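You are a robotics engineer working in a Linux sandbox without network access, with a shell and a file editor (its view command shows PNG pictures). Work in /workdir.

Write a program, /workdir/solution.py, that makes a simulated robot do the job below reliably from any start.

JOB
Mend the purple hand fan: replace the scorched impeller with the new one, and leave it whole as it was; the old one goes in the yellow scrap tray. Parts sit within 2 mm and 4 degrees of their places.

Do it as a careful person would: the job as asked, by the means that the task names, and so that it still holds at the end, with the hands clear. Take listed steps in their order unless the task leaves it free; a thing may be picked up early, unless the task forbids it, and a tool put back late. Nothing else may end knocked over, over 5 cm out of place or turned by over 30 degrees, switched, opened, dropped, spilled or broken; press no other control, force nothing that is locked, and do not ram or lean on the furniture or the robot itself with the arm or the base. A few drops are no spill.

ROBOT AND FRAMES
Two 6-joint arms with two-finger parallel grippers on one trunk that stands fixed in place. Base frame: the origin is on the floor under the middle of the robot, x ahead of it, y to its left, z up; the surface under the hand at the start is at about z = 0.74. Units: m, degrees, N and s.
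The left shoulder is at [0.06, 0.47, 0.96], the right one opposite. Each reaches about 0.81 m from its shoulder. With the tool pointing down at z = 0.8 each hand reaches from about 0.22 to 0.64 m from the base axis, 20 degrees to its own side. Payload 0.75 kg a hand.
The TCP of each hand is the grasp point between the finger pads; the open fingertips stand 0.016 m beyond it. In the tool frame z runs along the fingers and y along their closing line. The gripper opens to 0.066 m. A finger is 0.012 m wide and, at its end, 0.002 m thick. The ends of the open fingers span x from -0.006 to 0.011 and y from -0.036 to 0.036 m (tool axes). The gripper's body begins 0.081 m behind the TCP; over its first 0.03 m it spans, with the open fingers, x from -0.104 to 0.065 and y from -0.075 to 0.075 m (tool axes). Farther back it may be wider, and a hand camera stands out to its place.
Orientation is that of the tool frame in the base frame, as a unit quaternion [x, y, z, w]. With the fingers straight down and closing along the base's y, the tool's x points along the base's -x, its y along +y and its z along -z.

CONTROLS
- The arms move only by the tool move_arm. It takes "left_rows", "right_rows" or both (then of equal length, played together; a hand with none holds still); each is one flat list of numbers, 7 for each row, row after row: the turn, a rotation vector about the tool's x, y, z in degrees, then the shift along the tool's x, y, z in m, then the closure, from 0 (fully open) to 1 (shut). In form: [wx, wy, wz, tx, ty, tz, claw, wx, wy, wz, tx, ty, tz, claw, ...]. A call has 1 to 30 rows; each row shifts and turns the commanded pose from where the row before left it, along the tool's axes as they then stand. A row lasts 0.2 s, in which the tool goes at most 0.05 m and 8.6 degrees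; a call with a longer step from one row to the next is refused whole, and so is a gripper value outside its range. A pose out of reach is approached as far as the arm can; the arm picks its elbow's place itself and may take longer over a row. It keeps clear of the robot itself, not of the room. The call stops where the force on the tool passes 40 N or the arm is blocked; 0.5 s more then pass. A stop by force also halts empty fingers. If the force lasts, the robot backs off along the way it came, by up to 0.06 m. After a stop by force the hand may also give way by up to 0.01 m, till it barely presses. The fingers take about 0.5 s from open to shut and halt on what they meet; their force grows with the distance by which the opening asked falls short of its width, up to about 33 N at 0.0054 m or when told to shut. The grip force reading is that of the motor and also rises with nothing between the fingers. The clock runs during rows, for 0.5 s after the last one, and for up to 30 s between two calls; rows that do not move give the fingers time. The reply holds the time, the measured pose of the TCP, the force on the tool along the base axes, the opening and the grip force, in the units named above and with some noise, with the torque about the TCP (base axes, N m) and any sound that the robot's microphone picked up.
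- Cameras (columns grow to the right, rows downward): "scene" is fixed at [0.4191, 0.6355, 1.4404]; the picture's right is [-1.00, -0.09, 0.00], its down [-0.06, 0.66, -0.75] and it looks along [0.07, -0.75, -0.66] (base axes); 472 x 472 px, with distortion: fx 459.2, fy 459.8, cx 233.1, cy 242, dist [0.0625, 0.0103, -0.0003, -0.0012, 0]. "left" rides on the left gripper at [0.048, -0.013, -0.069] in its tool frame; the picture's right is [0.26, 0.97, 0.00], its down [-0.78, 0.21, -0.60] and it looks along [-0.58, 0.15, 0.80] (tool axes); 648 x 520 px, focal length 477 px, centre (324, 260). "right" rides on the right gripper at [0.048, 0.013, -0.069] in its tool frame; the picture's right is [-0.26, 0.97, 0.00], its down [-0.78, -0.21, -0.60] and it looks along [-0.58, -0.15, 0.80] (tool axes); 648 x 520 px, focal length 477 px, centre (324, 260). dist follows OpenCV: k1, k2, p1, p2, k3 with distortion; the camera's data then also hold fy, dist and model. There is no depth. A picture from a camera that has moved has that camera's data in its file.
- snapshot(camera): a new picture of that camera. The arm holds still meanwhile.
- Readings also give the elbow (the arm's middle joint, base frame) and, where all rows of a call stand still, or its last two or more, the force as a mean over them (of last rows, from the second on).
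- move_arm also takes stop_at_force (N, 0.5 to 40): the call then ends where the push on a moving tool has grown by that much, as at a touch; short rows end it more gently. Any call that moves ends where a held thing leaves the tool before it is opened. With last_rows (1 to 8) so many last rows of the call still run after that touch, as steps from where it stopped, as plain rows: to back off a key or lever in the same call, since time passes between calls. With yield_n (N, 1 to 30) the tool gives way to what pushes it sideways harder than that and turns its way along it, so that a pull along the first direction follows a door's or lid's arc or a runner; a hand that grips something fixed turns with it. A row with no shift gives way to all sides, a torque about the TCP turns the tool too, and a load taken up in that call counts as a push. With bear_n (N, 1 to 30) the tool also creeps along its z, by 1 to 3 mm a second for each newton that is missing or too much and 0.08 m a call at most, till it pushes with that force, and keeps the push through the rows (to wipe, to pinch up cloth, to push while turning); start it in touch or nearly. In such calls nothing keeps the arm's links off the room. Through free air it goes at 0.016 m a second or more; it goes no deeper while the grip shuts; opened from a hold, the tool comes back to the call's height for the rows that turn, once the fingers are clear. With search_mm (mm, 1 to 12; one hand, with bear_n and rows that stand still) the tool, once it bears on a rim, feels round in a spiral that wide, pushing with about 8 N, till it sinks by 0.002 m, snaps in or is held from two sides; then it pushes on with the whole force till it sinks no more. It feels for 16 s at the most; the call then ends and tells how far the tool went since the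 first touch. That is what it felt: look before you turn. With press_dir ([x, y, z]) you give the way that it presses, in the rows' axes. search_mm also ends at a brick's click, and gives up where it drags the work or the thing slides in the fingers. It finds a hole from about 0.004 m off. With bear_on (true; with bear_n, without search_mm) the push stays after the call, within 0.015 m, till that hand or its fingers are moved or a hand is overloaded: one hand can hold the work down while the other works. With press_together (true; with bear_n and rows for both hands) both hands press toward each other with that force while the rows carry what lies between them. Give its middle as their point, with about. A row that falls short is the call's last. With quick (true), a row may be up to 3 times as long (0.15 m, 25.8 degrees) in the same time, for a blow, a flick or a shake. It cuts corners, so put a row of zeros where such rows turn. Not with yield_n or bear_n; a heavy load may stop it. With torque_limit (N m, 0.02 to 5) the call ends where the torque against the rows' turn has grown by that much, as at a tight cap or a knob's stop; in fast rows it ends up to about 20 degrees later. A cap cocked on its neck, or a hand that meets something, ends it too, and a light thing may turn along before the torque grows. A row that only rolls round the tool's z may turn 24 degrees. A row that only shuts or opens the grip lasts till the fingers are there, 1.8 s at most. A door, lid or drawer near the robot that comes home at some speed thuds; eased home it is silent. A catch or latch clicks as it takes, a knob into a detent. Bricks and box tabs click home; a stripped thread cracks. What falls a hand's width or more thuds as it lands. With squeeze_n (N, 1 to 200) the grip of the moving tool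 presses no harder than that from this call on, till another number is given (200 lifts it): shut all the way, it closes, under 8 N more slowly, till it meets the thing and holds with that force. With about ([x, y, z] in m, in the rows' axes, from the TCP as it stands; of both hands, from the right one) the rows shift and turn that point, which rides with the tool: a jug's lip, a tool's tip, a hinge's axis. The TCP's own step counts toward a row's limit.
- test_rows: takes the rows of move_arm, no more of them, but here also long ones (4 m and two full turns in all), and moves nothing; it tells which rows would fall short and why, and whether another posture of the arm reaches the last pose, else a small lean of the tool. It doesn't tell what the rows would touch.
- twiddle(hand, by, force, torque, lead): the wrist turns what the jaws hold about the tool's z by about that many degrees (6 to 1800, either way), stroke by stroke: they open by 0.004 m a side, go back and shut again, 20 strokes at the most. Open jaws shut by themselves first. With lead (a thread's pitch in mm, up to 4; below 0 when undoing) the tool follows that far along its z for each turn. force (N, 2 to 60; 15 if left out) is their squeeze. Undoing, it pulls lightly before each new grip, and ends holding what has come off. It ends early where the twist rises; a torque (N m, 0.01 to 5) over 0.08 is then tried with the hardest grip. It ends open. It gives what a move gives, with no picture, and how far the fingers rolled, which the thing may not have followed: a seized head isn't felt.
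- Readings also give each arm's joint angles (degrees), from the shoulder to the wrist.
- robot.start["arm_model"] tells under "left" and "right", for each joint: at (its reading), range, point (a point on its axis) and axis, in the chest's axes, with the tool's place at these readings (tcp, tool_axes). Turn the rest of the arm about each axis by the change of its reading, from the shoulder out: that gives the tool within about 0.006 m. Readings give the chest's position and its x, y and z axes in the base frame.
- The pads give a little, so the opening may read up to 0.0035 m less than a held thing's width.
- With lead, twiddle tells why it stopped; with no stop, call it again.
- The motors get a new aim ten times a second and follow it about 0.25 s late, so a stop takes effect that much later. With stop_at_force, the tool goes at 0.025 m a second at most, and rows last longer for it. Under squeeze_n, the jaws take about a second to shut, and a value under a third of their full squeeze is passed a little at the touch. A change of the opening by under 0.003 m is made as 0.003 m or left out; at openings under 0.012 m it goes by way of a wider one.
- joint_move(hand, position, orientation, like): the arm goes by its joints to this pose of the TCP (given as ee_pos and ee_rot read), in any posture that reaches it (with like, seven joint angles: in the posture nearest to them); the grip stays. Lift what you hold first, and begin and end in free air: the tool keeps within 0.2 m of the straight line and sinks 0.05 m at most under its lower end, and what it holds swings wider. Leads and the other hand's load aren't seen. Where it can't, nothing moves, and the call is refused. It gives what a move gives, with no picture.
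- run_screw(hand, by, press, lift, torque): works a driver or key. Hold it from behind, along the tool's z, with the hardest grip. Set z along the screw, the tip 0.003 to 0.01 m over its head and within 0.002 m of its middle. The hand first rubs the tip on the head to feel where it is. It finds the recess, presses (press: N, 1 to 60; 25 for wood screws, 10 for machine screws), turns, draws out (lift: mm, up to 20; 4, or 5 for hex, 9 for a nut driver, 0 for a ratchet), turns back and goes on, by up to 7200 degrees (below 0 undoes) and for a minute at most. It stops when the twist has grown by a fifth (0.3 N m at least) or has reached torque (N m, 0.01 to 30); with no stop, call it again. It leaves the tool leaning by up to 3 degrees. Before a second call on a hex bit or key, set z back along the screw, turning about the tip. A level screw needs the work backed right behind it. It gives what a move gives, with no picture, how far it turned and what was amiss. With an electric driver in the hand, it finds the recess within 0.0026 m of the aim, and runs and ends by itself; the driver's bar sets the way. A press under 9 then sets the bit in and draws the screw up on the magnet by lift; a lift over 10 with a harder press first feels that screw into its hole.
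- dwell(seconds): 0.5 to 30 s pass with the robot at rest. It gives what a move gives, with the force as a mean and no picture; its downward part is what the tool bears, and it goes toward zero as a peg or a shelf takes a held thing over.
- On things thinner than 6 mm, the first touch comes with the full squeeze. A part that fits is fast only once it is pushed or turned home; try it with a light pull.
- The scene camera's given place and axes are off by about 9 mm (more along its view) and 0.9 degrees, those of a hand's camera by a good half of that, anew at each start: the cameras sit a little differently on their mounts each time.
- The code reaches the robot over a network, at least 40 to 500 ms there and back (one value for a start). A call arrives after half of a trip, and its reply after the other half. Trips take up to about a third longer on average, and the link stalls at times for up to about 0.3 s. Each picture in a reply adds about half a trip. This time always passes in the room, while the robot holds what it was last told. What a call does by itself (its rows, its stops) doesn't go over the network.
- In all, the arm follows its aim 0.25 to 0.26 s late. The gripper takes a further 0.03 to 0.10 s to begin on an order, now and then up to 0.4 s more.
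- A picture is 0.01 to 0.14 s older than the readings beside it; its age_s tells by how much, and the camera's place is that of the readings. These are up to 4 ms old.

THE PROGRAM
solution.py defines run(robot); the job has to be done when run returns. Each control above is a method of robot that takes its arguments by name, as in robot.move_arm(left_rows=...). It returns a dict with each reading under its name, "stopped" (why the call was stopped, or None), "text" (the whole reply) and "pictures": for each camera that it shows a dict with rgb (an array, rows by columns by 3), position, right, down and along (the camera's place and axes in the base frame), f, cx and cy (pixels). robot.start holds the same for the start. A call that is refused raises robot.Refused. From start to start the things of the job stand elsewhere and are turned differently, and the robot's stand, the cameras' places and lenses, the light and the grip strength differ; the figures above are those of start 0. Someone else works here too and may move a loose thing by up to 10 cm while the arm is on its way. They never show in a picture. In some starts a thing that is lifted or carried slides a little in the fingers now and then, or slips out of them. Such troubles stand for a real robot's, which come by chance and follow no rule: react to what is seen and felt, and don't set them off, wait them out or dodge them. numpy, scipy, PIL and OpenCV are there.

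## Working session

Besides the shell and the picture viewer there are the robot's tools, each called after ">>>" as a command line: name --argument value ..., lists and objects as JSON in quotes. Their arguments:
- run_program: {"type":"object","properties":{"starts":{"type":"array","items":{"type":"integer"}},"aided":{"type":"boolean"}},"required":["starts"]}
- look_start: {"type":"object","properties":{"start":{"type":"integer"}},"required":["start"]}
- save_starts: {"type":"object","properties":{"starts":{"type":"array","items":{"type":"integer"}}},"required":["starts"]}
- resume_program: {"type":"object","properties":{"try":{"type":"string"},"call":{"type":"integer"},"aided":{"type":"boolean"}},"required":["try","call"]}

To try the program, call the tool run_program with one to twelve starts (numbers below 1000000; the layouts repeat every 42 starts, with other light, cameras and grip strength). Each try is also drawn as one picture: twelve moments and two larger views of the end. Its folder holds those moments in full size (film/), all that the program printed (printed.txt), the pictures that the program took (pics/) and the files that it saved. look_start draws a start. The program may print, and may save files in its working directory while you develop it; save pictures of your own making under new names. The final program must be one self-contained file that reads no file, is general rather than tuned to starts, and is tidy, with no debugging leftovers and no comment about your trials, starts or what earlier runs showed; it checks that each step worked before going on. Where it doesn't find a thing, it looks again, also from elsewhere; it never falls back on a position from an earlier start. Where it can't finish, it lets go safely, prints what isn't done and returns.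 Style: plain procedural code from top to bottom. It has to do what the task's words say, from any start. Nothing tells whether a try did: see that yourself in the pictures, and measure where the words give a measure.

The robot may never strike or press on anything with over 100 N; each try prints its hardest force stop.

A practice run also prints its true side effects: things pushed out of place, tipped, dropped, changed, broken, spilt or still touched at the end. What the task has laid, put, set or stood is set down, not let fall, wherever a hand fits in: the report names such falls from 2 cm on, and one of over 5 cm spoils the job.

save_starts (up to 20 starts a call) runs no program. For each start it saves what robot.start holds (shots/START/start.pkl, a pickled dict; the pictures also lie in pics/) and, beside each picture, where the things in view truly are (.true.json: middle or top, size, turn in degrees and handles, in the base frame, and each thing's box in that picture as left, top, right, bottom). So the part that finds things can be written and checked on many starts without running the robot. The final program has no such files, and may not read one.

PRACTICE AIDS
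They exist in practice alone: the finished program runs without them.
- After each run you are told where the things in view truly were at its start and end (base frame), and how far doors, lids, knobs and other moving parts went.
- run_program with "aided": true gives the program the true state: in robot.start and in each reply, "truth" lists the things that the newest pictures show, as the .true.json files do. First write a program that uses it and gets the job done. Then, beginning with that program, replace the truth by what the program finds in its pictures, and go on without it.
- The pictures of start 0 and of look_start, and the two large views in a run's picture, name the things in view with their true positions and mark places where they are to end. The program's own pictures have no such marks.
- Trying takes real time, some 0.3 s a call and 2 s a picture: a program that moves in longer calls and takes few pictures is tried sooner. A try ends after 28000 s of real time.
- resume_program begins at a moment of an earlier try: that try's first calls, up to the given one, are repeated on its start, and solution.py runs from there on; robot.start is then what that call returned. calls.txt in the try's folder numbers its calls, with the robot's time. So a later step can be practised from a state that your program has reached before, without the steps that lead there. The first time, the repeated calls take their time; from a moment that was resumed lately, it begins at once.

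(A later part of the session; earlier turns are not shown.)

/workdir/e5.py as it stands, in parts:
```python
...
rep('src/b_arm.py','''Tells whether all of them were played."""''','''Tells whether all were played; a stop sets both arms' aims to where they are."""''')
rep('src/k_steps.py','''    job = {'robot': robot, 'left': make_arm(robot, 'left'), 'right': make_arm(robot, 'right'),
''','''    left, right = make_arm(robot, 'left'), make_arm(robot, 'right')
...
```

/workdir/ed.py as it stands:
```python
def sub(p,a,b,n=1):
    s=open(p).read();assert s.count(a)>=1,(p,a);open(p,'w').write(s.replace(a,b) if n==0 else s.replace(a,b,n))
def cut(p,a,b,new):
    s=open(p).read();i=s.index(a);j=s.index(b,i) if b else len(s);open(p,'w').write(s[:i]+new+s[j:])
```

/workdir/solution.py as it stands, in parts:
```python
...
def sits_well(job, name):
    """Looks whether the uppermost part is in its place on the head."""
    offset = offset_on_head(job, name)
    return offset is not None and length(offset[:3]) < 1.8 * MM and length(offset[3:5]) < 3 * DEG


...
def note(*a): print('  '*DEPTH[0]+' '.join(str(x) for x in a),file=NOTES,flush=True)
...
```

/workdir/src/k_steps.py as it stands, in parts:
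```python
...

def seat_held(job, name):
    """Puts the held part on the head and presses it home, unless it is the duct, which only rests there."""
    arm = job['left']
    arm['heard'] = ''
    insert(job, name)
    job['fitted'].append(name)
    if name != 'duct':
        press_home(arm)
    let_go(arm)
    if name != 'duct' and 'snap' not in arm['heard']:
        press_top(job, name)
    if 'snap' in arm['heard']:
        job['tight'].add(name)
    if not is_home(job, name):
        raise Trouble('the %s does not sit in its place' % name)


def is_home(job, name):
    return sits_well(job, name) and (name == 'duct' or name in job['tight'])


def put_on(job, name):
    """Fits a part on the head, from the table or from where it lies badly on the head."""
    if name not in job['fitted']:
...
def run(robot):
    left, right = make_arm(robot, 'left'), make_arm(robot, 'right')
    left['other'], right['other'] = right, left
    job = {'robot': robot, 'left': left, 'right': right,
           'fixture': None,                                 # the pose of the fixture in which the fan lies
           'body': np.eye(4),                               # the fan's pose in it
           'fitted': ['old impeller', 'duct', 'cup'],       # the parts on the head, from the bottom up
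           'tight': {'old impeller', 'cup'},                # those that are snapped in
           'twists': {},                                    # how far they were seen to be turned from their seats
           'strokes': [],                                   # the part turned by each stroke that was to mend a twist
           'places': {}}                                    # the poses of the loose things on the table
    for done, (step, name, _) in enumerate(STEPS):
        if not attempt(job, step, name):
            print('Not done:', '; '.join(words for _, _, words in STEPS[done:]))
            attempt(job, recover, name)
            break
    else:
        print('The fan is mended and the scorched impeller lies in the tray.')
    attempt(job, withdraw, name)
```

>>> run_program --starts '[0,5,8,14,17,20,24,28]' --aided true

```text
start 0: the program ran to its end; ended at 419 s after 299 calls; force stops 0; side effects: none; picture: runs/030_start0/film.png
truly, at the start (base frame, m): air duct middle [0.455, 0.095, 0.792], turned -90.0 degrees; new impeller middle [0.58, 0.071, 0.747], turned -72.0 degrees; rear cup middle [0.455, 0.095, 0.796], turned -90.0 degrees; scorched impeller middle [0.455, 0.095, 0.791], turned -90.0 degrees; yellow scrap tray top [0.57, -0.055, 0.744], turned -90.0 degrees; rejected hand fan middle [0.455, 0.038, 0.768], turned -90.0 degrees; yellow scrap tray middle [0.57, -0.055, 0.752], turned -90.0 degrees; guide pillar middle [0.56, -0.378, 0.766], turned -90.0 degrees
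truly, at the end (base frame, m): air duct middle [0.455, 0.094, 0.792], turned -91.0 degrees; new impeller middle [0.455, 0.095, 0.791], turned -90.0 degrees; rear cup middle [0.455, 0.095, 0.796], turned -90.0 degrees; scorched impeller middle [0.573, -0.054, 0.751], turned -136.0 degrees; yellow scrap tray top [0.569, -0.056, 0.744], turned -90.0 degrees; guide pillar middle [0.56, -0.378, 0.766], turned -90.0 degrees; guide pillar middle [0.56, -0.423, 0.766], turned -90.0 degrees; guide pillar middle [0.56, -0.468, 0.766], turned -90.0 degrees; pillar block middle [0.56, -0.445, 0.748], turned -90.0 degrees; guide pillar middle [0.56, -0.513, 0.766], turned -90.0 degrees; rejected hand fan middle [0.455, 0.038, 0.768], turned -90.0 degrees; core insert middle [0.645, -0.43, 0.756], turned -90.0 degrees
The fan is mended and the scorched impeller lies in the tray.

start 5: the program ran to its end; ended at 407 s after 278 calls; force stops 0; side effects: none; picture: runs/030_start5/film.png
truly, at the start (base frame, m): air duct middle [0.405, 0.095, 0.792], turned -90.0 degrees; new impeller middle [0.299, 0.001, 0.747], turned 123.0 degrees; rear cup middle [0.405, 0.095, 0.796], turned -90.0 degrees; scorched impeller middle [0.405, 0.095, 0.791], turned -90.0 degrees; yellow scrap tray top [0.52, -0.055, 0.744], turned -90.0 degrees; yellow scrap tray middle [0.52, -0.055, 0.752], turned -90.0 degrees; rejected hand fan middle [0.405, 0.038, 0.768], turned -90.0 degrees; guide pillar middle [0.51, -0.377, 0.766], turned -90.0 degrees; guide pillar middle [0.51, -0.422, 0.766], turned -90.0 degrees; pillar block middle [0.51, -0.445, 0.748], turned -90.0 degrees; hand fan leaflet middle [0.751, 0.027, 0.873], turned -104.0 degrees
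truly, at the end (base frame, m): air duct middle [0.406, 0.095, 0.792], turned -90.0 degrees; new impeller middle [0.406, 0.095, 0.791], turned 116.0 degrees; rear cup middle [0.406, 0.095, 0.796], turned -91.0 degrees; scorched impeller middle [0.536, -0.059, 0.751], turned -93.0 degrees; yellow scrap tray top [0.519, -0.052, 0.744], turned -90.0 degrees; guide pillar middle [0.51, -0.377, 0.766], turned -90.0 degrees; guide pillar middle [0.51, -0.422, 0.766], turned -90.0 degrees; guide pillar middle [0.51, -0.467, 0.766], turned -90.0 degrees; pillar block middle [0.51, -0.445, 0.748], turned -90.0 degrees; guide pillar middle [0.51, -0.512, 0.766], turned -90.0 degrees; core insert middle [0.595, -0.43, 0.756], turned -90.0 degrees; rejected hand fan middle [0.405, 0.038, 0.768], turned -91.0 degrees; core insert middle [0.595, -0.505, 0.756], turned -90.0 degrees
The fan is mended and the scorched impeller lies in the tray.

start 8: the program ran to its end; ended at 405 s after 260 calls; force stops 0; side effects: none; picture: runs/030_start8/film.png
truly, at the start (base frame, m): air duct middle [0.355, 0.095, 0.792], turned -90.0 degrees; new impeller middle [0.465, 0.181, 0.747], turned -47.0 degrees; rear cup middle [0.355, 0.095, 0.796], turned -90.0 degrees; scorched impeller middle [0.355, 0.095, 0.791], turned -90.0 degrees; yellow scrap tray top [0.47, -0.055, 0.744], turned -90.0 degrees; rejected hand fan middle [0.355, 0.038, 0.768], turned -90.0 degrees; yellow scrap tray middle [0.47, -0.055, 0.752], turned -90.0 degrees; hand fan leaflet middle [0.669, 0.022, 0.873], turned -90.0 degrees; guide pillar middle [0.46, -0.378, 0.766], turned -90.0 degrees; guide pillar middle [0.46, -0.423, 0.766], turned -90.0 degrees
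truly, at the end (base frame, m): air duct middle [0.355, 0.096, 0.792], turned -91.0 degrees; new impeller middle [0.355, 0.096, 0.791], turned -39.0 degrees; rear cup middle [0.355, 0.096, 0.796], turned -90.0 degrees; scorched impeller middle [0.478, -0.056, 0.751], turned -82.0 degrees; yellow scrap tray top [0.469, -0.055, 0.744], turned -90.0 degrees; guide pillar middle [0.46, -0.378, 0.766], turned -90.0 degrees; guide pillar middle [0.46, -0.423, 0.766], turned -90.0 degrees; guide pillar middle [0.46, -0.468, 0.766], turned -90.0 degrees; pillar block middle [0.46, -0.445, 0.748], turned -90.0 degrees; guide pillar middle [0.46, -0.513, 0.766], turned -90.0 degrees; core insert middle [0.545, -0.43, 0.756], turned -90.0 degrees; core insert middle [0.545, -0.505, 0.756], turned -90.0 degrees; rejected hand fan middle [0.355, 0.039, 0.768], turned -90.0 degrees; yellow scrap tray middle [0.469, -0.055, 0.752], turned -90.0 degrees
The fan is mended and the scorched impeller lies in the tray.

start 14: the program ran to its end; ended at 396 s after 278 calls; force stops 0; side effects: none; picture: runs/030_start14/film.png
truly, at the start (base frame, m): air duct middle [0.455, 0.145, 0.792], turned -90.0 degrees; new impeller middle [0.36, 0.113, 0.747], turned 10.0 degrees; rear cup middle [0.455, 0.145, 0.796], turned -90.0 degrees; scorched impeller middle [0.455, 0.145, 0.791], turned -90.0 degrees; yellow scrap tray top [0.57, -0.005, 0.744], turned -90.0 degrees; rejected hand fan middle [0.455, 0.088, 0.768], turned -90.0 degrees; yellow scrap tray middle [0.57, -0.005, 0.752], turned -90.0 degrees; guide pillar middle [0.56, -0.327, 0.766], turned -90.0 degrees; hand fan leaflet middle [0.772, 0.049, 0.873], turned -97.0 degrees
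truly, at the end (base frame, m): air duct middle [0.455, 0.145, 0.792], turned -89.0 degrees; new impeller middle [0.455, 0.146, 0.791], turned 13.0 degrees; rear cup middle [0.455, 0.146, 0.796], turned -90.0 degrees; scorched impeller middle [0.586, -0.018, 0.751], turned -90.0 degrees; yellow scrap tray top [0.57, -0.001, 0.744], turned -91.0 degrees; guide pillar middle [0.56, -0.372, 0.766], turned -90.0 degrees; guide pillar middle [0.56, -0.327, 0.766], turned -90.0 degrees; guide pillar middle [0.56, -0.417, 0.766], turned -90.0 degrees; pillar block middle [0.56, -0.395, 0.748], turned -90.0 degrees; guide pillar middle [0.56, -0.462, 0.766], turned -90.0 degrees; rejected hand fan middle [0.455, 0.089, 0.768], turned -90.0 degrees; core insert middle [0.645, -0.38, 0.756], turned -90.0 degrees
The fan is mended and the scorched impeller lies in the tray.

start 17: the program ran to its end; ended at 520 s after 375 calls; force stops 0; side effects: none; picture: runs/030_start17/film.png
truly, at the start (base frame, m): air duct middle [0.405, 0.045, 0.792], turned -90.0 degrees; new impeller middle [0.326, -0.245, 0.747], turned -44.0 degrees; rear cup middle [0.405, 0.045, 0.796], turned -90.0 degrees; scorched impeller middle [0.405, 0.045, 0.791], turned -90.0 degrees; yellow scrap tray top [0.52, -0.105, 0.744], turned -90.0 degrees; rejected hand fan middle [0.405, -0.012, 0.768], turned -90.0 degrees; yellow scrap tray middle [0.52, -0.105, 0.752], turned -90.0 degrees
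truly, at the end (base frame, m): air duct middle [0.404, 0.045, 0.792], turned -89.0 degrees; new impeller middle [0.405, 0.045, 0.791], turned 65.0 degrees; rear cup middle [0.405, 0.045, 0.796], turned -90.0 degrees; scorched impeller middle [0.528, -0.105, 0.751], turned -161.0 degrees; yellow scrap tray top [0.521, -0.104, 0.744], turned -90.0 degrees; guide pillar middle [0.51, -0.428, 0.766], turned -90.0 degrees; guide pillar middle [0.51, -0.473, 0.766], turned -90.0 degrees; guide pillar middle [0.51, -0.518, 0.766], turned -90.0 degrees; pillar block middle [0.51, -0.495, 0.748], turned -90.0 degrees; core insert middle [0.595, -0.48, 0.756], turned -90.0 degrees; yellow scrap tray middle [0.521, -0.104, 0.752], turned -90.0 degrees; rejected hand fan middle [0.405, -0.012, 0.768], turned -90.0 degrees; core insert middle [0.595, -0.555, 0.756], turned -90.0 degrees
Trouble: the new impeller is not where it was
The fan is mended and the scorched impeller lies in the tray.

start 20: the program ran to its end; ended at 458 s after 333 calls; force stops 0; side effects: none; picture: runs/030_start20/film.png
truly, at the start (base frame, m): air duct middle [0.405, 0.045, 0.792], turned -90.0 degrees; new impeller middle [0.277, -0.124, 0.747], turned 98.0 degrees; rear cup middle [0.405, 0.045, 0.796], turned -90.0 degrees; scorched impeller middle [0.405, 0.045, 0.791], turned -90.0 degrees; yellow scrap tray top [0.52, -0.105, 0.744], turned -90.0 degrees; rejected hand fan middle [0.405, -0.012, 0.768], turned -90.0 degrees; yellow scrap tray middle [0.52, -0.105, 0.752], turned -90.0 degrees; guide pillar middle [0.51, -0.427, 0.766], turned -90.0 degrees
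truly, at the end (base frame, m): air duct middle [0.405, 0.044, 0.792], turned -89.0 degrees; new impeller middle [0.405, 0.044, 0.791], turned 166.0 degrees; rear cup middle [0.405, 0.044, 0.796], turned -90.0 degrees; scorched impeller middle [0.53, -0.104, 0.751], turned -152.0 degrees; yellow scrap tray top [0.52, -0.105, 0.744], turned -90.0 degrees; guide pillar middle [0.51, -0.427, 0.766], turned -90.0 degrees; guide pillar middle [0.51, -0.472, 0.766], turned -90.0 degrees; guide pillar middle [0.51, -0.517, 0.766], turned -90.0 degrees; pillar block middle [0.51, -0.495, 0.748], turned -90.0 degrees; guide pillar middle [0.51, -0.562, 0.766], turned -90.0 degrees; core insert middle [0.595, -0.48, 0.756], turned -90.0 degrees; yellow scrap tray middle [0.52, -0.105, 0.752], turned -90.0 degrees; rejected hand fan middle [0.405, -0.013, 0.768], turned -90.0 degrees; core insert middle [0.595, -0.555, 0.756], turned -90.0 degrees
Trouble: the old impeller is not where it was
The fan is mended and the scorched impeller lies in the tray.

start 24: the program ran to its end; ended at 374 s after 270 calls; force stops 0; side effects: none; picture: runs/030_start24/film.png
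truly, at the start (base frame, m): air duct middle [0.355, 0.095, 0.792], turned -90.0 degrees; new impeller middle [0.236, 0.139, 0.747], turned 63.0 degrees; rear cup middle [0.355, 0.095, 0.796], turned -90.0 degrees; scorched impeller middle [0.355, 0.095, 0.791], turned -90.0 degrees; yellow scrap tray top [0.328, -0.138, 0.744], turned 152.0 degrees; yellow scrap tray middle [0.328, -0.138, 0.752], turned 152.0 degrees; rejected hand fan middle [0.355, 0.038, 0.768], turned -90.0 degrees; hand fan leaflet middle [0.624, -0.017, 0.873], turned -106.0 degrees
truly, at the end (base frame, m): air duct middle [0.354, 0.095, 0.792], turned -89.0 degrees; new impeller middle [0.354, 0.095, 0.791], turned 117.0 degrees; rear cup middle [0.354, 0.095, 0.796], turned -89.0 degrees; scorched impeller middle [0.325, -0.149, 0.751], turned -125.0 degrees; yellow scrap tray top [0.331, -0.141, 0.744], turned 152.0 degrees; guide pillar middle [0.46, -0.378, 0.766], turned -90.0 degrees; guide pillar middle [0.46, -0.423, 0.766], turned -90.0 degrees; guide pillar middle [0.46, -0.468, 0.766], turned -90.0 degrees; pillar block middle [0.46, -0.445, 0.748], turned -90.0 degrees; guide pillar middle [0.46, -0.513, 0.766], turned -90.0 degrees; yellow scrap tray middle [0.331, -0.141, 0.752], turned 152.0 degrees; core insert middle [0.545, -0.43, 0.756], turned -90.0 degrees; core insert middle [0.545, -0.505, 0.756], turned -90.0 degrees; rejected hand fan middle [0.355, 0.038, 0.768], turned -90.0 degrees
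The fan is mended and the scorched impeller lies in the tray.

start 28: the program ran to its end; ended at 378 s after 280 calls; force stops 0; side effects: none; picture: runs/030_start28/film.png
truly, at the start (base frame, m): air duct middle [0.405, 0.145, 0.792], turned -90.0 degrees; new impeller middle [0.288, 0.002, 0.747], turned -89.0 degrees; rear cup middle [0.405, 0.145, 0.796], turned -90.0 degrees; yellow scrap tray top [0.52, -0.005, 0.744], turned -90.0 degrees; rejected hand fan middle [0.405, 0.088, 0.768], turned -90.0 degrees; yellow scrap tray middle [0.52, -0.005, 0.752], turned -90.0 degrees; hand fan leaflet middle [0.733, 0.011, 0.873], turned -105.0 degrees
truly, at the end (base frame, m): air duct middle [0.406, 0.145, 0.792], turned -91.0 degrees; new impeller middle [0.406, 0.145, 0.791], turned -90.0 degrees; rear cup middle [0.406, 0.145, 0.796], turned -91.0 degrees; scorched impeller middle [0.534, -0.007, 0.751], turned -76.0 degrees; yellow scrap tray top [0.519, -0.005, 0.744], turned -90.0 degrees; guide pillar middle [0.51, -0.373, 0.766], turned -90.0 degrees; guide pillar middle [0.51, -0.328, 0.766], turned -90.0 degrees; guide pillar middle [0.51, -0.418, 0.766], turned -90.0 degrees; pillar block middle [0.51, -0.395, 0.748], turned -90.0 degrees; guide pillar middle [0.51, -0.463, 0.766], turned -90.0 degrees; rejected hand fan middle [0.406, 0.088, 0.768], turned -90.0 degrees; core insert middle [0.595, -0.38, 0.756], turned -90.0 degrees; core insert middle [0.595, -0.455, 0.756], turned -90.0 degrees
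The fan is mended and the scorched impeller lies in the tray.
```

```bash
cd /workdir; for s in 0 5 8 14 17 20 24 28; do echo -n "== $s "; awk '/\* insert  duct/{f=1} /put_on  cup/{f=0} f' runs/030_start$s/notes.txt | grep -A200 "let_go" | grep -o "duct([^)]*)\|lug_turn.*" | sed 's/duct([0-9]* [-0-9]* [0-9]* /(/' | tr '\n' ';'; echo; done; for s in 17 20; do echo == $s; grep -B12 -A8 "not where it was" runs/030_start$s/notes.txt | cut -c1-150; done
```

```text
== 0 (y-27 t0);lug_turn -26.2;(y-1 t0);lug_turn -1.3;
== 5 (y50 t0);lug_turn 55.2;(y24 t0);lug_turn 23.2;(y0 t0);lug_turn -0.2;
== 8 (y-15 t0);lug_turn -15.2;(y0 t0);lug_turn -0.2;
== 14 (y4 t0);lug_turn 3.8;(y1 t0);lug_turn 0.8;
== 17 (y33 t0);lug_turn 31.7;(y5 t0);lug_turn 4.8;(y1 t0);lug_turn 0.3;
== 20 (y-27 t0);lug_turn -26.7;(y1 t0);lug_turn 0.3;
== 24 (y-6 t0);lug_turn -6.3;(y0 t0);lug_turn -0.7;
== 28 (y4 t0);lug_turn 4.3;(y1 t0);lug_turn 0.8;
== 17
    * locate  new impeller
      > r c198 t288 tip [ 275.3 -357.5  245.3] F [-0.3  1.4 -2.5]  w49.9   
      > l c199 t291 tip [264.9  33.9  60.2] F [-3.5  6.8  1.3]  w49.7   
      # s38 c200
      = match_thing s38 new impeller [306.6 -20.6  -0.5] y15.1 t0.5 1.00
    * pick_up  new impeller left 4.6 0.262
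      * grasp  new impeller left 4.6 0.262
        > l c201 t292 tip [265.   33.7  60.3] F [-4.3  6.1  0.4]  w49.7   
        > l c202 t294 tip [304.7 -20.3  40.2] F [-4.3  7.2  2. ]  w49.7   
        > l c203 t295 tip [307.9 -23.3  37.8] F [-1.2  1.1  1.4]  w49.7   
        # s39 c204 new(227 7 0 y66 t0)
        = match_thing s39 new impeller [306.6 -20.6   0. ] y15.1 t0.0 0.00
        !! Trouble the new impeller is not where it was
* recover  new impeller
  > l c205 t296 tip [307.9 -23.1  37.4] F [-1.2  1.9  2.1]  w49.7   
  > l c206 t299 tip [308.4 -20.7  91.7] F [ 0.   0.5 -3.6]  w49.7   
  > l c207 t300 tip [309.9 -21.3  94.5] F [ 0.9 -0.1 -3.1]  w65.7   
  > r c208 t302 tip [ 275.7 -357.2  247.7] F [ 0.1  0.6 -2.9]  w65.9   
* put_on  new impeller
  * fetch  new impeller
    * locate  new impeller
== 20
  * locate  old impeller
    > r c131 t192 tip [ 272.8 -359.6  249.8] F [3.8 2.6 1.3]  w65.8   
    > l c132 t195 tip [254.2  33.5  54. ] F [-3.   4.   0.7]  w49.4   
    # s25 c133
    = match_thing s25 old impeller [297.6   8.6  -0.5] y-18.1 t0.0 0.92
  * pick_up  old impeller right 1.43 0.262
    > l c134 t198 tip [272.2 353.2 243.8] F [ 0.9 -0.5 -1.7]  w49.4   
    * grasp  old impeller right 1.43 0.262
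      > r c135 t199 tip [ 272.2 -360.3  249.5] F [3.6 1.6 1.8]  w50.4   
      > r c136 t202 tip [295.1  10.9  36.6] F [-2.9 -6.9  1.3]  w50.4   
      # s26 c137 old(321 -54 0 y-24 t0)
      = match_thing s26 old impeller [281.7  20.8  -0.4] y-18.1 t0.1 0.00
      !! Trouble the old impeller is not where it was
* recover  old impeller
  > l c138 t204 tip [272.9 353.1 244.9] F [ 0.9 -0.6 -2.3]  w49.4   
  > l c139 t205 tip [273.  353.1 245.1] F [ 1.6 -1.5 -1.7]  w65.5   
  > r c140 t208 tip [294.9  10.4  92.5] F [ 0.1 -0.4 -3.6]  w50.4   
  > r c141 t209 tip [295.   11.4  95.1] F [-1.  -0.8 -3.1]  w66.0   
* scrap  old impeller
  * locate  tray 
    > l c142 t210 tip [276.6 359.  244.1] F [-3.5  1.7 -1.8]  w65.5   
```

```bash
cd /workdir; python3 - <<'E'
from ed import *
K='src/k_steps.py'
sub(K,'''def is_home(job, name):
    return sits_well(job, name) and (name == 'duct' or name in job['tight'])


''','')
sub(K,'def seat_held','''def is_home(job, name):
    """Looks whether the uppermost part is in its place; all but the duct must also have been heard to snap in."""
    return sits_well(job, name) and (name == 'duct' or name in job['tight'])


def seat_held''')
sub(K,"# the part turned by each stroke that was to mend a twist","# for each stroke against a twist, the part it turned")
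E
./build.sh; awk 'length>120' solution.py | wc -l; grep -c "note(\|pickle\|open(\|truth" solution.py; python3 -m pyflakes solution.py 2>&1 | head -5; cp solution.py v/solution_031.py; tail -32 solution.py; grep -n "spins" solution.py
```

```text
0
0
python3.13: No module named pyflakes
    for arm in (job['left'], job['right']):
        go_home(job, arm)


STEPS = [(lambda job, name: survey(job), 'table', 'survey the table'),
         (take_off, 'cup', 'take off the rear cup'),
         (take_off, 'duct', 'take off the air duct'),
         (scrap, 'old impeller', 'put the scorched impeller in the tray'),
         (put_on, 'new impeller', 'fit the new impeller'),
         (put_on, 'duct', 'put back the air duct'),
         (put_on, 'cup', 'put back the rear cup')]


def run(robot):
    left, right = make_arm(robot, 'left'), make_arm(robot, 'right')
    left['other'], right['other'] = right, left
    job = {'robot': robot, 'left': left, 'right': right,
           'fixture': None,                                 # the pose of the fixture in which the fan lies
           'body': np.eye(4),                               # the fan's pose in it
           'fitted': ['old impeller', 'duct', 'cup'],       # the parts on the head, from the bottom up
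           'tight': {'old impeller', 'cup'},                # those that are snapped in
           'twists': {},                                    # how far they were seen to be turned from their seats
           'strokes': [],                                   # for each stroke against a twist, the part it turned
           'places': {}}                                    # the poses of the loose things on the table
    for done, (step, name, _) in enumerate(STEPS):
        if not attempt(job, step, name):
            print('Not done:', '; '.join(words for _, _, words in STEPS[done:]))
            attempt(job, recover, name)
            break
    else:
        print('The fan is mended and the scorched impeller lies in the tray.')
    attempt(job, withdraw, name)
664:# folds: how often a thing looks the same in one turn; spins: whether any of these turns is its proper one;
670:IMPELLER = {'radius': 19, 'height': 14, 'folds': 7, 'spins': True, 'area': (350, 1600), 'seat': 44, 'entry': 10,
674:            'radius': 31, 'height': 27.5, 'folds': 12, 'spins': False, 'area': (500, 6500), 'seat': 42, 'entry': 6,
677:             'radius': 27, 'height': 26, 'folds': 3, 'spins': False, 'area': (800, 3500), 'seat': 39, 'entry': 8,
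1214:            aside, other_way = abs(wrapped(turned - azimuth)), fold > 0 and not thing['spins']
```

>>> run_program --starts '[138,139,140,141,142,143,144,145,146,147,148,149]'

```text
start 138: the program ran to its end; ended at 365 s after 232 calls; force stops 0; side effects: none; picture: runs/031_start138/film.png
truly, at the start (base frame, m): air duct middle [0.405, 0.095, 0.792], turned -90.0 degrees; new impeller middle [0.284, 0.1, 0.747], turned 73.0 degrees; rear cup middle [0.405, 0.095, 0.796], turned -90.0 degrees; scorched impeller middle [0.405, 0.095, 0.791], turned -90.0 degrees; yellow scrap tray top [0.301, -0.096, 0.744], turned -93.0 degrees; rejected hand fan middle [0.405, 0.038, 0.768], turned -90.0 degrees; yellow scrap tray middle [0.301, -0.096, 0.752], turned -93.0 degrees
truly, at the end (base frame, m): air duct middle [0.406, 0.095, 0.792], turned -91.0 degrees; new impeller middle [0.406, 0.095, 0.791], turned 64.0 degrees; rear cup middle [0.406, 0.095, 0.796], turned -90.0 degrees; guide pillar middle [0.51, -0.378, 0.766], turned -90.0 degrees; guide pillar middle [0.51, -0.423, 0.766], turned -90.0 degrees; guide pillar middle [0.51, -0.468, 0.766], turned -90.0 degrees; pillar block middle [0.51, -0.445, 0.748], turned -90.0 degrees; guide pillar middle [0.51, -0.513, 0.766], turned -90.0 degrees; yellow scrap tray middle [0.301, -0.097, 0.752], turned -93.0 degrees; core insert middle [0.595, -0.43, 0.756], turned -90.0 degrees; rejected hand fan middle [0.405, 0.038, 0.768], turned -90.0 degrees; core insert middle [0.595, -0.505, 0.756], turned -90.0 degrees
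The fan is mended and the scorched impeller lies in the tray.

start 139: the program ran to its end; ended at 453 s after 264 calls; force stops 0; side effects: none; picture: runs/031_start139/film.png
truly, at the start (base frame, m): air duct middle [0.355, 0.095, 0.792], turned -90.0 degrees; new impeller middle [0.243, 0.004, 0.747], turned 104.0 degrees; rear cup middle [0.355, 0.095, 0.796], turned -90.0 degrees; yellow scrap tray top [0.47, -0.055, 0.744], turned -90.0 degrees; yellow scrap tray middle [0.47, -0.055, 0.752], turned -90.0 degrees; rejected hand fan middle [0.355, 0.038, 0.768], turned -90.0 degrees; guide pillar middle [0.46, -0.378, 0.766], turned -90.0 degrees; guide pillar middle [0.46, -0.423, 0.766], turned -90.0 degrees; hand fan leaflet middle [0.716, -0.029, 0.873], turned -104.0 degrees; pillar block middle [0.46, -0.445, 0.748], turned -90.0 degrees; guide pillar middle [0.46, -0.468, 0.766], turned -90.0 degrees; core insert middle [0.545, -0.43, 0.756], turned -90.0 degrees; guide pillar middle [0.46, -0.513, 0.766], turned -90.0 degrees; core insert middle [0.545, -0.505, 0.756], turned -90.0 degrees
truly, at the end (base frame, m): air duct middle [0.356, 0.095, 0.792], turned -91.0 degrees; new impeller middle [0.356, 0.095, 0.791], turned -140.0 degrees; rear cup middle [0.356, 0.095, 0.796], turned -91.0 degrees; scorched impeller middle [0.482, -0.053, 0.751], turned -83.0 degrees; yellow scrap tray top [0.469, -0.056, 0.744], turned -90.0 degrees; guide pillar middle [0.46, -0.378, 0.766], turned -90.0 degrees; guide pillar middle [0.46, -0.423, 0.766], turned -90.0 degrees; guide pillar middle [0.46, -0.468, 0.766], turned -90.0 degrees; pillar block middle [0.46, -0.445, 0.748], turned -90.0 degrees; guide pillar middle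 [0.46, -0.513, 0.766], turned -90.0 degrees; core insert middle [0.545, -0.43, 0.756], turned -90.0 degrees; core insert middle [0.545, -0.505, 0.756], turned -90.0 degrees; rejected hand fan middle [0.355, 0.038, 0.768], turned -90.0 degrees; yellow scrap tray middle [0.469, -0.056, 0.752], turned -90.0 degrees
The fan is mended and the scorched impeller lies in the tray.

start 140: the program ran to its end; ended at 401 s after 280 calls; force stops 0; side effects: none; picture: runs/031_start140/film.png
truly, at the start (base frame, m): air duct middle [0.455, 0.145, 0.792], turned -90.0 degrees; new impeller middle [0.36, 0.113, 0.747], turned 10.0 degrees; rear cup middle [0.455, 0.145, 0.796], turned -90.0 degrees; scorched impeller middle [0.455, 0.145, 0.791], turned -90.0 degrees; yellow scrap tray top [0.57, -0.005, 0.744], turned -90.0 degrees; rejected hand fan middle [0.455, 0.088, 0.768], turned -90.0 degrees; yellow scrap tray middle [0.57, -0.005, 0.752], turned -90.0 degrees; guide pillar middle [0.56, -0.328, 0.766], turned -90.0 degrees
truly, at the end (base frame, m): air duct middle [0.455, 0.145, 0.792], turned -91.0 degrees; new impeller middle [0.455, 0.145, 0.791], turned 15.0 degrees; rear cup middle [0.455, 0.145, 0.796], turned -90.0 degrees; scorched impeller middle [0.573, 0.006, 0.751], turned -85.0 degrees; yellow scrap tray top [0.568, -0.004, 0.744], turned -90.0 degrees; guide pillar middle [0.56, -0.373, 0.766], turned -90.0 degrees; guide pillar middle [0.56, -0.328, 0.766], turned -90.0 degrees; guide pillar middle [0.56, -0.418, 0.766], turned -90.0 degrees; pillar block middle [0.56, -0.395, 0.748], turned -90.0 degrees; guide pillar middle [0.56, -0.463, 0.766], turned -90.0 degrees; rejected hand fan middle [0.455, 0.088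, 0.768], turned -90.0 degrees; core insert middle [0.645, -0.38, 0.756], turned -90.0 degrees; core insert middle [0.645, -0.455, 0.756], turned -90.0 degrees
The fan is mended and the scorched impeller lies in the tray.

start 141: the program ran to its end; ended at 372 s after 243 calls; force stops 0; side effects: none; picture: runs/031_start141/film.png
truly, at the start (base frame, m): air duct middle [0.355, 0.195, 0.792], turned -90.0 degrees; new impeller middle [0.469, 0.189, 0.747], turned 91.0 degrees; rear cup middle [0.355, 0.195, 0.796], turned -90.0 degrees; scorched impeller middle [0.355, 0.195, 0.791], turned -90.0 degrees; yellow scrap tray top [0.47, 0.045, 0.744], turned -90.0 degrees; rejected hand fan middle [0.355, 0.138, 0.768], turned -90.0 degrees; yellow scrap tray middle [0.47, 0.045, 0.752], turned -90.0 degrees; guide pillar middle [0.46, -0.278, 0.766], turned -90.0 degrees; hand fan leaflet middle [0.728, 0.109, 0.873], turned -94.0 degrees; pillar block middle [0.46, -0.345, 0.748], turned -90.0 degrees; core insert middle [0.545, -0.33, 0.756], turned -90.0 degrees
truly, at the end (base frame, m): air duct middle [0.355, 0.195, 0.792], turned -90.0 degrees; new impeller middle [0.355, 0.195, 0.791], turned 65.0 degrees; rear cup middle [0.355, 0.195, 0.796], turned -90.0 degrees; scorched impeller middle [0.472, 0.043, 0.751], turned -61.0 degrees; yellow scrap tray top [0.47, 0.044, 0.744], turned -90.0 degrees; guide pillar middle [0.46, -0.368, 0.766], turned -90.0 degrees; guide pillar middle [0.46, -0.323, 0.766], turned -90.0 degrees; guide pillar middle [0.46, -0.413, 0.766], turned -90.0 degrees; guide pillar middle [0.46, -0.278, 0.766], turned -90.0 degrees; pillar block middle [0.46, -0.345, 0.748], turned -90.0 degrees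; rejected hand fan middle [0.355, 0.138, 0.768], turned -90.0 degrees; core insert middle [0.545, -0.33, 0.756], turned -90.0 degrees; core insert middle [0.545, -0.405, 0.756], turned -90.0 degrees; yellow scrap tray middle [0.47, 0.044, 0.752], turned -90.0 degrees
The fan is mended and the scorched impeller lies in the tray.

start 142: the program ran to its end; ended at 347 s after 243 calls; force stops 0; side effects: none; picture: runs/031_start142/film.png
truly, at the start (base frame, m): air duct middle [0.355, 0.145, 0.792], turned -90.0 degrees; new impeller middle [0.499, 0.164, 0.747], turned 153.0 degrees; rear cup middle [0.355, 0.145, 0.796], turned -90.0 degrees; scorched impeller middle [0.355, 0.145, 0.791], turned -90.0 degrees; yellow scrap tray top [0.47, -0.005, 0.744], turned -90.0 degrees; rejected hand fan middle [0.355, 0.088, 0.768], turned -90.0 degrees; yellow scrap tray middle [0.47, -0.005, 0.752], turned -90.0 degrees; hand fan leaflet middle [0.699, 0.075, 0.873], turned -92.0 degrees; guide pillar middle [0.46, -0.327, 0.766], turned -90.0 degrees; guide pillar middle [0.46, -0.372, 0.766], turned -90.0 degrees
truly, at the end (base frame, m): air duct middle [0.355, 0.146, 0.792], turned -90.0 degrees; new impeller middle [0.355, 0.145, 0.791], turned 167.0 degrees; rear cup middle [0.355, 0.145, 0.796], turned -90.0 degrees; scorched impeller middle [0.48, -0.005, 0.751], turned -64.0 degrees; yellow scrap tray top [0.47, -0.007, 0.744], turned -90.0 degrees; guide pillar middle [0.46, -0.372, 0.766], turned -90.0 degrees; guide pillar middle [0.46, -0.327, 0.766], turned -90.0 degrees; guide pillar middle [0.46, -0.417, 0.766], turned -90.0 degrees; guide pillar middle [0.46, -0.462, 0.766], turned -90.0 degrees; pillar block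 middle [0.46, -0.395, 0.748], turned -90.0 degrees; rejected hand fan middle [0.355, 0.088, 0.768], turned -90.0 degrees; core insert middle [0.545, -0.38, 0.756], turned -90.0 degrees; core insert middle [0.545, -0.455, 0.756], turned -90.0 degrees
The fan is mended and the scorched impeller lies in the tray.

start 143: the program ran to its end; ended at 464 s after 308 calls; force stops 0; side effects: none; picture: runs/031_start143/film.png
truly, at the start (base frame, m): air duct middle [0.405, 0.045, 0.792], turned -90.0 degrees; new impeller middle [0.326, -0.245, 0.747], turned -44.0 degrees; rear cup middle [0.405, 0.045, 0.796], turned -90.0 degrees; scorched impeller middle [0.405, 0.045, 0.791], turned -90.0 degrees; yellow scrap tray top [0.52, -0.105, 0.744], turned -90.0 degrees; rejected hand fan middle [0.405, -0.012, 0.768], turned -90.0 degrees; yellow scrap tray middle [0.52, -0.105, 0.752], turned -90.0 degrees; guide pillar middle [0.51, -0.428, 0.766], turned -90.0 degrees; guide pillar middle [0.51, -0.473, 0.766], turned -90.0 degrees; pillar block middle [0.51, -0.495, 0.748], turned -90.0 degrees; guide pillar middle [0.51, -0.518, 0.766], turned -90.0 degrees; hand fan leaflet middle [0.725, -0.102, 0.873], turned -75.0 degrees
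truly, at the end (base frame, m): air duct middle [0.405, 0.045, 0.792], turned -90.0 degrees; new impeller middle [0.405, 0.045, 0.791], turned 13.0 degrees; rear cup middle [0.405, 0.045, 0.796], turned -90.0 degrees; scorched impeller middle [0.526, -0.106, 0.751], turned -161.0 degrees; yellow scrap tray top [0.521, -0.104, 0.744], turned -90.0 degrees; guide pillar middle [0.51, -0.428, 0.766], turned -90.0 degrees; guide pillar middle [0.51, -0.473, 0.766], turned -90.0 degrees; guide pillar middle [0.51, -0.518, 0.766], turned -90.0 degrees; pillar block middle [0.51, -0.495, 0.748], turned -90.0 degrees; guide pillar middle [0.51, -0.563, 0.766], turned -90.0 degrees; core insert middle [0.595, -0.48, 0.756], turned -90.0 degrees; yellow scrap tray middle [0.521, -0.104, 0.752], turned -90.0 degrees; rejected hand fan middle [0.405, -0.012, 0.768], turned -90.0 degrees
The fan is mended and the scorched impeller lies in the tray.

start 144: the program ran to its end; ended at 376 s after 247 calls; force stops 0; side effects: none; picture: runs/031_start144/film.png
truly, at the start (base frame, m): air duct middle [0.455, 0.145, 0.792], turned -90.0 degrees; new impeller middle [0.349, 0.096, 0.747], turned -89.0 degrees; rear cup middle [0.455, 0.145, 0.796], turned -90.0 degrees; yellow scrap tray top [0.57, -0.005, 0.744], turned -90.0 degrees; rejected hand fan middle [0.455, 0.088, 0.768], turned -90.0 degrees; yellow scrap tray middle [0.57, -0.005, 0.752], turned -90.0 degrees
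truly, at the end (base frame, m): air duct middle [0.456, 0.145, 0.792], turned -90.0 degrees; new impeller middle [0.456, 0.145, 0.791], turned -90.0 degrees; rear cup middle [0.456, 0.145, 0.796], turned -90.0 degrees; scorched impeller middle [0.583, -0.005, 0.751], turned -88.0 degrees; yellow scrap tray top [0.567, -0.002, 0.744], turned -90.0 degrees; guide pillar middle [0.56, -0.373, 0.766], turned -90.0 degrees; guide pillar middle [0.56, -0.328, 0.766], turned -90.0 degrees; guide pillar middle [0.56, -0.418, 0.766], turned -90.0 degrees; guide pillar middle [0.56, -0.463, 0.766], turned -90.0 degrees; pillar block middle [0.56, -0.395, 0.748], turned -90.0 degrees; rejected hand fan middle [0.455, 0.088, 0.768], turned -90.0 degrees; core insert middle [0.645, -0.38, 0.756], turned -90.0 degrees
The fan is mended and the scorched impeller lies in the tray.

start 145: the program ran to its end; ended at 331 s after 240 calls; force stops 0; side effects: none; picture: runs/031_start145/film.png
truly, at the start (base frame, m): air duct middle [0.455, 0.195, 0.792], turned -90.0 degrees; new impeller middle [0.428, -0.041, 0.747], turned -104.0 degrees; rear cup middle [0.455, 0.195, 0.796], turned -90.0 degrees; scorched impeller middle [0.455, 0.195, 0.791], turned -90.0 degrees; yellow scrap tray top [0.57, 0.045, 0.744], turned -90.0 degrees; rejected hand fan middle [0.455, 0.138, 0.768], turned -90.0 degrees; yellow scrap tray middle [0.57, 0.045, 0.752], turned -90.0 degrees; hand fan leaflet middle [0.777, 0.077, 0.873], turned -81.0 degrees
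truly, at the end (base frame, m): air duct middle [0.455, 0.195, 0.792], turned -91.0 degrees; new impeller middle [0.455, 0.195, 0.791], turned -90.0 degrees; rear cup middle [0.455, 0.195, 0.796], turned -90.0 degrees; scorched impeller middle [0.577, 0.047, 0.751], turned -56.0 degrees; yellow scrap tray top [0.569, 0.046, 0.744], turned -90.0 degrees; rejected hand fan middle [0.455, 0.138, 0.768], turned -90.0 degrees; guide pillar middle [0.56, -0.367, 0.766], turned -90.0 degrees; guide pillar middle [0.56, -0.322, 0.766], turned -90.0 degrees; guide pillar middle [0.56, -0.412, 0.766], turned -90.0 degrees; guide pillar middle [0.56, -0.277, 0.766], turned -90.0 degrees; pillar block middle [0.56, -0.345, 0.748], turned -90.0 degrees; core insert middle [0.645, -0.33, 0.756], turned -90.0 degrees; core insert middle [0.645, -0.405, 0.756], turned -90.0 degrees
The fan is mended and the scorched impeller lies in the tray.

start 146: the program ran to its end; ended at 388 s after 276 calls; force stops 0; side effects: none; picture: runs/031_start146/film.png
truly, at the start (base frame, m): air duct middle [0.405, 0.045, 0.792], turned -90.0 degrees; new impeller middle [0.277, -0.124, 0.747], turned 98.0 degrees; rear cup middle [0.405, 0.045, 0.796], turned -90.0 degrees; scorched impeller middle [0.405, 0.045, 0.791], turned -90.0 degrees; yellow scrap tray top [0.52, -0.105, 0.744], turned -90.0 degrees; rejected hand fan middle [0.405, -0.012, 0.768], turned -90.0 degrees; yellow scrap tray middle [0.52, -0.105, 0.752], turned -90.0 degrees; guide pillar middle [0.51, -0.428, 0.766], turned -90.0 degrees
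truly, at the end (base frame, m): air duct middle [0.406, 0.045, 0.792], turned -89.0 degrees; new impeller middle [0.406, 0.045, 0.791], turned 168.0 degrees; rear cup middle [0.406, 0.045, 0.796], turned -90.0 degrees; scorched impeller middle [0.526, -0.104, 0.751], turned -162.0 degrees; yellow scrap tray top [0.52, -0.105, 0.744], turned -90.0 degrees; guide pillar middle [0.51, -0.428, 0.766], turned -90.0 degrees; guide pillar middle [0.51, -0.473, 0.766], turned -90.0 degrees; guide pillar middle [0.51, -0.518, 0.766], turned -90.0 degrees; pillar block middle [0.51, -0.495, 0.748], turned -90.0 degrees; guide pillar middle [0.51, -0.563, 0.766], turned -90.0 degrees; core insert middle [0.595, -0.48, 0.756], turned -90.0 degrees; yellow scrap tray middle [0.52, -0.105, 0.752], turned -90.0 degrees; rejected hand fan middle [0.406, -0.012, 0.768], turned -90.0 degrees; core insert middle [0.595, -0.555, 0.756], turned -90.0 degrees
The fan is mended and the scorched impeller lies in the tray.

start 147: the program ran to its end; ended at 380 s after 253 calls; force stops 0; side effects: none; picture: runs/031_start147/film.png
truly, at the start (base frame, m): air duct middle [0.405, 0.145, 0.792], turned -90.0 degrees; new impeller middle [0.321, 0.021, 0.747], turned 105.0 degrees; rear cup middle [0.405, 0.145, 0.796], turned -90.0 degrees; scorched impeller middle [0.405, 0.145, 0.791], turned -90.0 degrees; yellow scrap tray top [0.52, -0.005, 0.744], turned -90.0 degrees; rejected hand fan middle [0.405, 0.088, 0.768], turned -90.0 degrees; yellow scrap tray middle [0.52, -0.005, 0.752], turned -90.0 degrees; guide pillar middle [0.51, -0.327, 0.766], turned -90.0 degrees; pillar block middle [0.51, -0.395, 0.748], turned -90.0 degrees; hand fan leaflet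 middle [0.698, 0.094, 0.873], turned -92.0 degrees
truly, at the end (base frame, m): air duct middle [0.405, 0.145, 0.792], turned -91.0 degrees; new impeller middle [0.405, 0.146, 0.791], turned 116.0 degrees; rear cup middle [0.405, 0.146, 0.796], turned -90.0 degrees; scorched impeller middle [0.531, 0.0, 0.751], turned -78.0 degrees; yellow scrap tray top [0.521, -0.003, 0.744], turned -90.0 degrees; guide pillar middle [0.51, -0.372, 0.766], turned -90.0 degrees; guide pillar middle [0.51, -0.327, 0.766], turned -90.0 degrees; guide pillar middle [0.51, -0.417, 0.766], turned -90.0 degrees; pillar block middle [0.51, -0.395, 0.748], turned -90.0 degrees; guide pillar middle [0.51, -0.462, 0.766], turned -90.0 degrees; rejected hand fan middle [0.405, 0.089, 0.768], turned -90.0 degrees; core insert middle [0.595, -0.38, 0.756], turned -90.0 degrees; core insert middle [0.595, -0.455, 0.756], turned -90.0 degrees
The fan is mended and the scorched impeller lies in the tray.

start 148: the program ran to its end; ended at 450 s after 248 calls; force stops 0; side effects: none; picture: runs/031_start148/film.png
truly, at the start (base frame, m): air duct middle [0.405, 0.095, 0.792], turned -90.0 degrees; new impeller middle [0.244, 0.022, 0.747], turned 15.0 degrees; rear cup middle [0.405, 0.095, 0.796], turned -90.0 degrees; scorched impeller middle [0.405, 0.095, 0.791], turned -90.0 degrees; yellow scrap tray top [0.52, -0.055, 0.744], turned -90.0 degrees; rejected hand fan middle [0.405, 0.038, 0.768], turned -90.0 degrees; yellow scrap tray middle [0.52, -0.055, 0.752], turned -90.0 degrees; guide pillar middle [0.51, -0.377, 0.766], turned -90.0 degrees; hand fan leaflet middle [0.735, -0.071, 0.873], turned -85.0 degrees; guide pillar middle [0.51, -0.422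, 0.766], turned -90.0 degrees
truly, at the end (base frame, m): air duct middle [0.406, 0.095, 0.792], turned -91.0 degrees; new impeller middle [0.405, 0.095, 0.791], turned 116.0 degrees; rear cup middle [0.405, 0.095, 0.796], turned -91.0 degrees; scorched impeller middle [0.534, -0.062, 0.751], turned -91.0 degrees; yellow scrap tray top [0.521, -0.054, 0.744], turned -90.0 degrees; guide pillar middle [0.51, -0.377, 0.766], turned -90.0 degrees; guide pillar middle [0.51, -0.422, 0.766], turned -90.0 degrees; guide pillar middle [0.51, -0.467, 0.766], turned -90.0 degrees; pillar block middle [0.51, -0.445, 0.748], turned -90.0 degrees; guide pillar middle [0.51, -0.512, 0.766], turned -90.0 degrees; core insert middle [0.595, -0.43, 0.756], turned -90.0 degrees; rejected hand fan middle [0.405, 0.038, 0.768], turned -90.0 degrees; core insert middle [0.595, -0.505, 0.756], turned -90.0 degrees
The fan is mended and the scorched impeller lies in the tray.

start 149: the program ran to its end; ended at 418 s after 310 calls; force stops 0; side effects: none; picture: runs/031_start149/film.png
truly, at the start (base frame, m): air duct middle [0.405, 0.045, 0.792], turned -90.0 degrees; new impeller middle [0.431, -0.181, 0.747], turned 79.0 degrees; rear cup middle [0.405, 0.045, 0.796], turned -90.0 degrees; scorched impeller middle [0.405, 0.045, 0.791], turned -90.0 degrees; yellow scrap tray top [0.52, -0.105, 0.744], turned -90.0 degrees; rejected hand fan middle [0.405, -0.012, 0.768], turned -90.0 degrees; yellow scrap tray middle [0.52, -0.105, 0.752], turned -90.0 degrees; pillar block middle [0.51, -0.495, 0.748], turned -90.0 degrees; guide pillar middle [0.51, -0.518, 0.766], turned -90.0 degrees
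truly, at the end (base frame, m): air duct middle [0.405, 0.045, 0.792], turned -89.0 degrees; new impeller middle [0.405, 0.044, 0.791], turned 116.0 degrees; rear cup middle [0.405, 0.044, 0.796], turned -89.0 degrees; scorched impeller middle [0.529, -0.103, 0.751], turned -162.0 degrees; yellow scrap tray top [0.52, -0.105, 0.744], turned -90.0 degrees; guide pillar middle [0.51, -0.428, 0.766], turned -90.0 degrees; guide pillar middle [0.51, -0.473, 0.766], turned -90.0 degrees; pillar block middle [0.51, -0.495, 0.748], turned -90.0 degrees; core insert middle [0.595, -0.48, 0.756], turned -90.0 degrees; yellow scrap tray middle [0.52, -0.105, 0.752], turned -90.0 degrees; rejected hand fan middle [0.405, -0.013, 0.768], turned -90.0 degrees; core insert middle [0.595, -0.555, 0.756], turned -90.0 degrees
The fan is mended and the scorched impeller lies in the tray.
```

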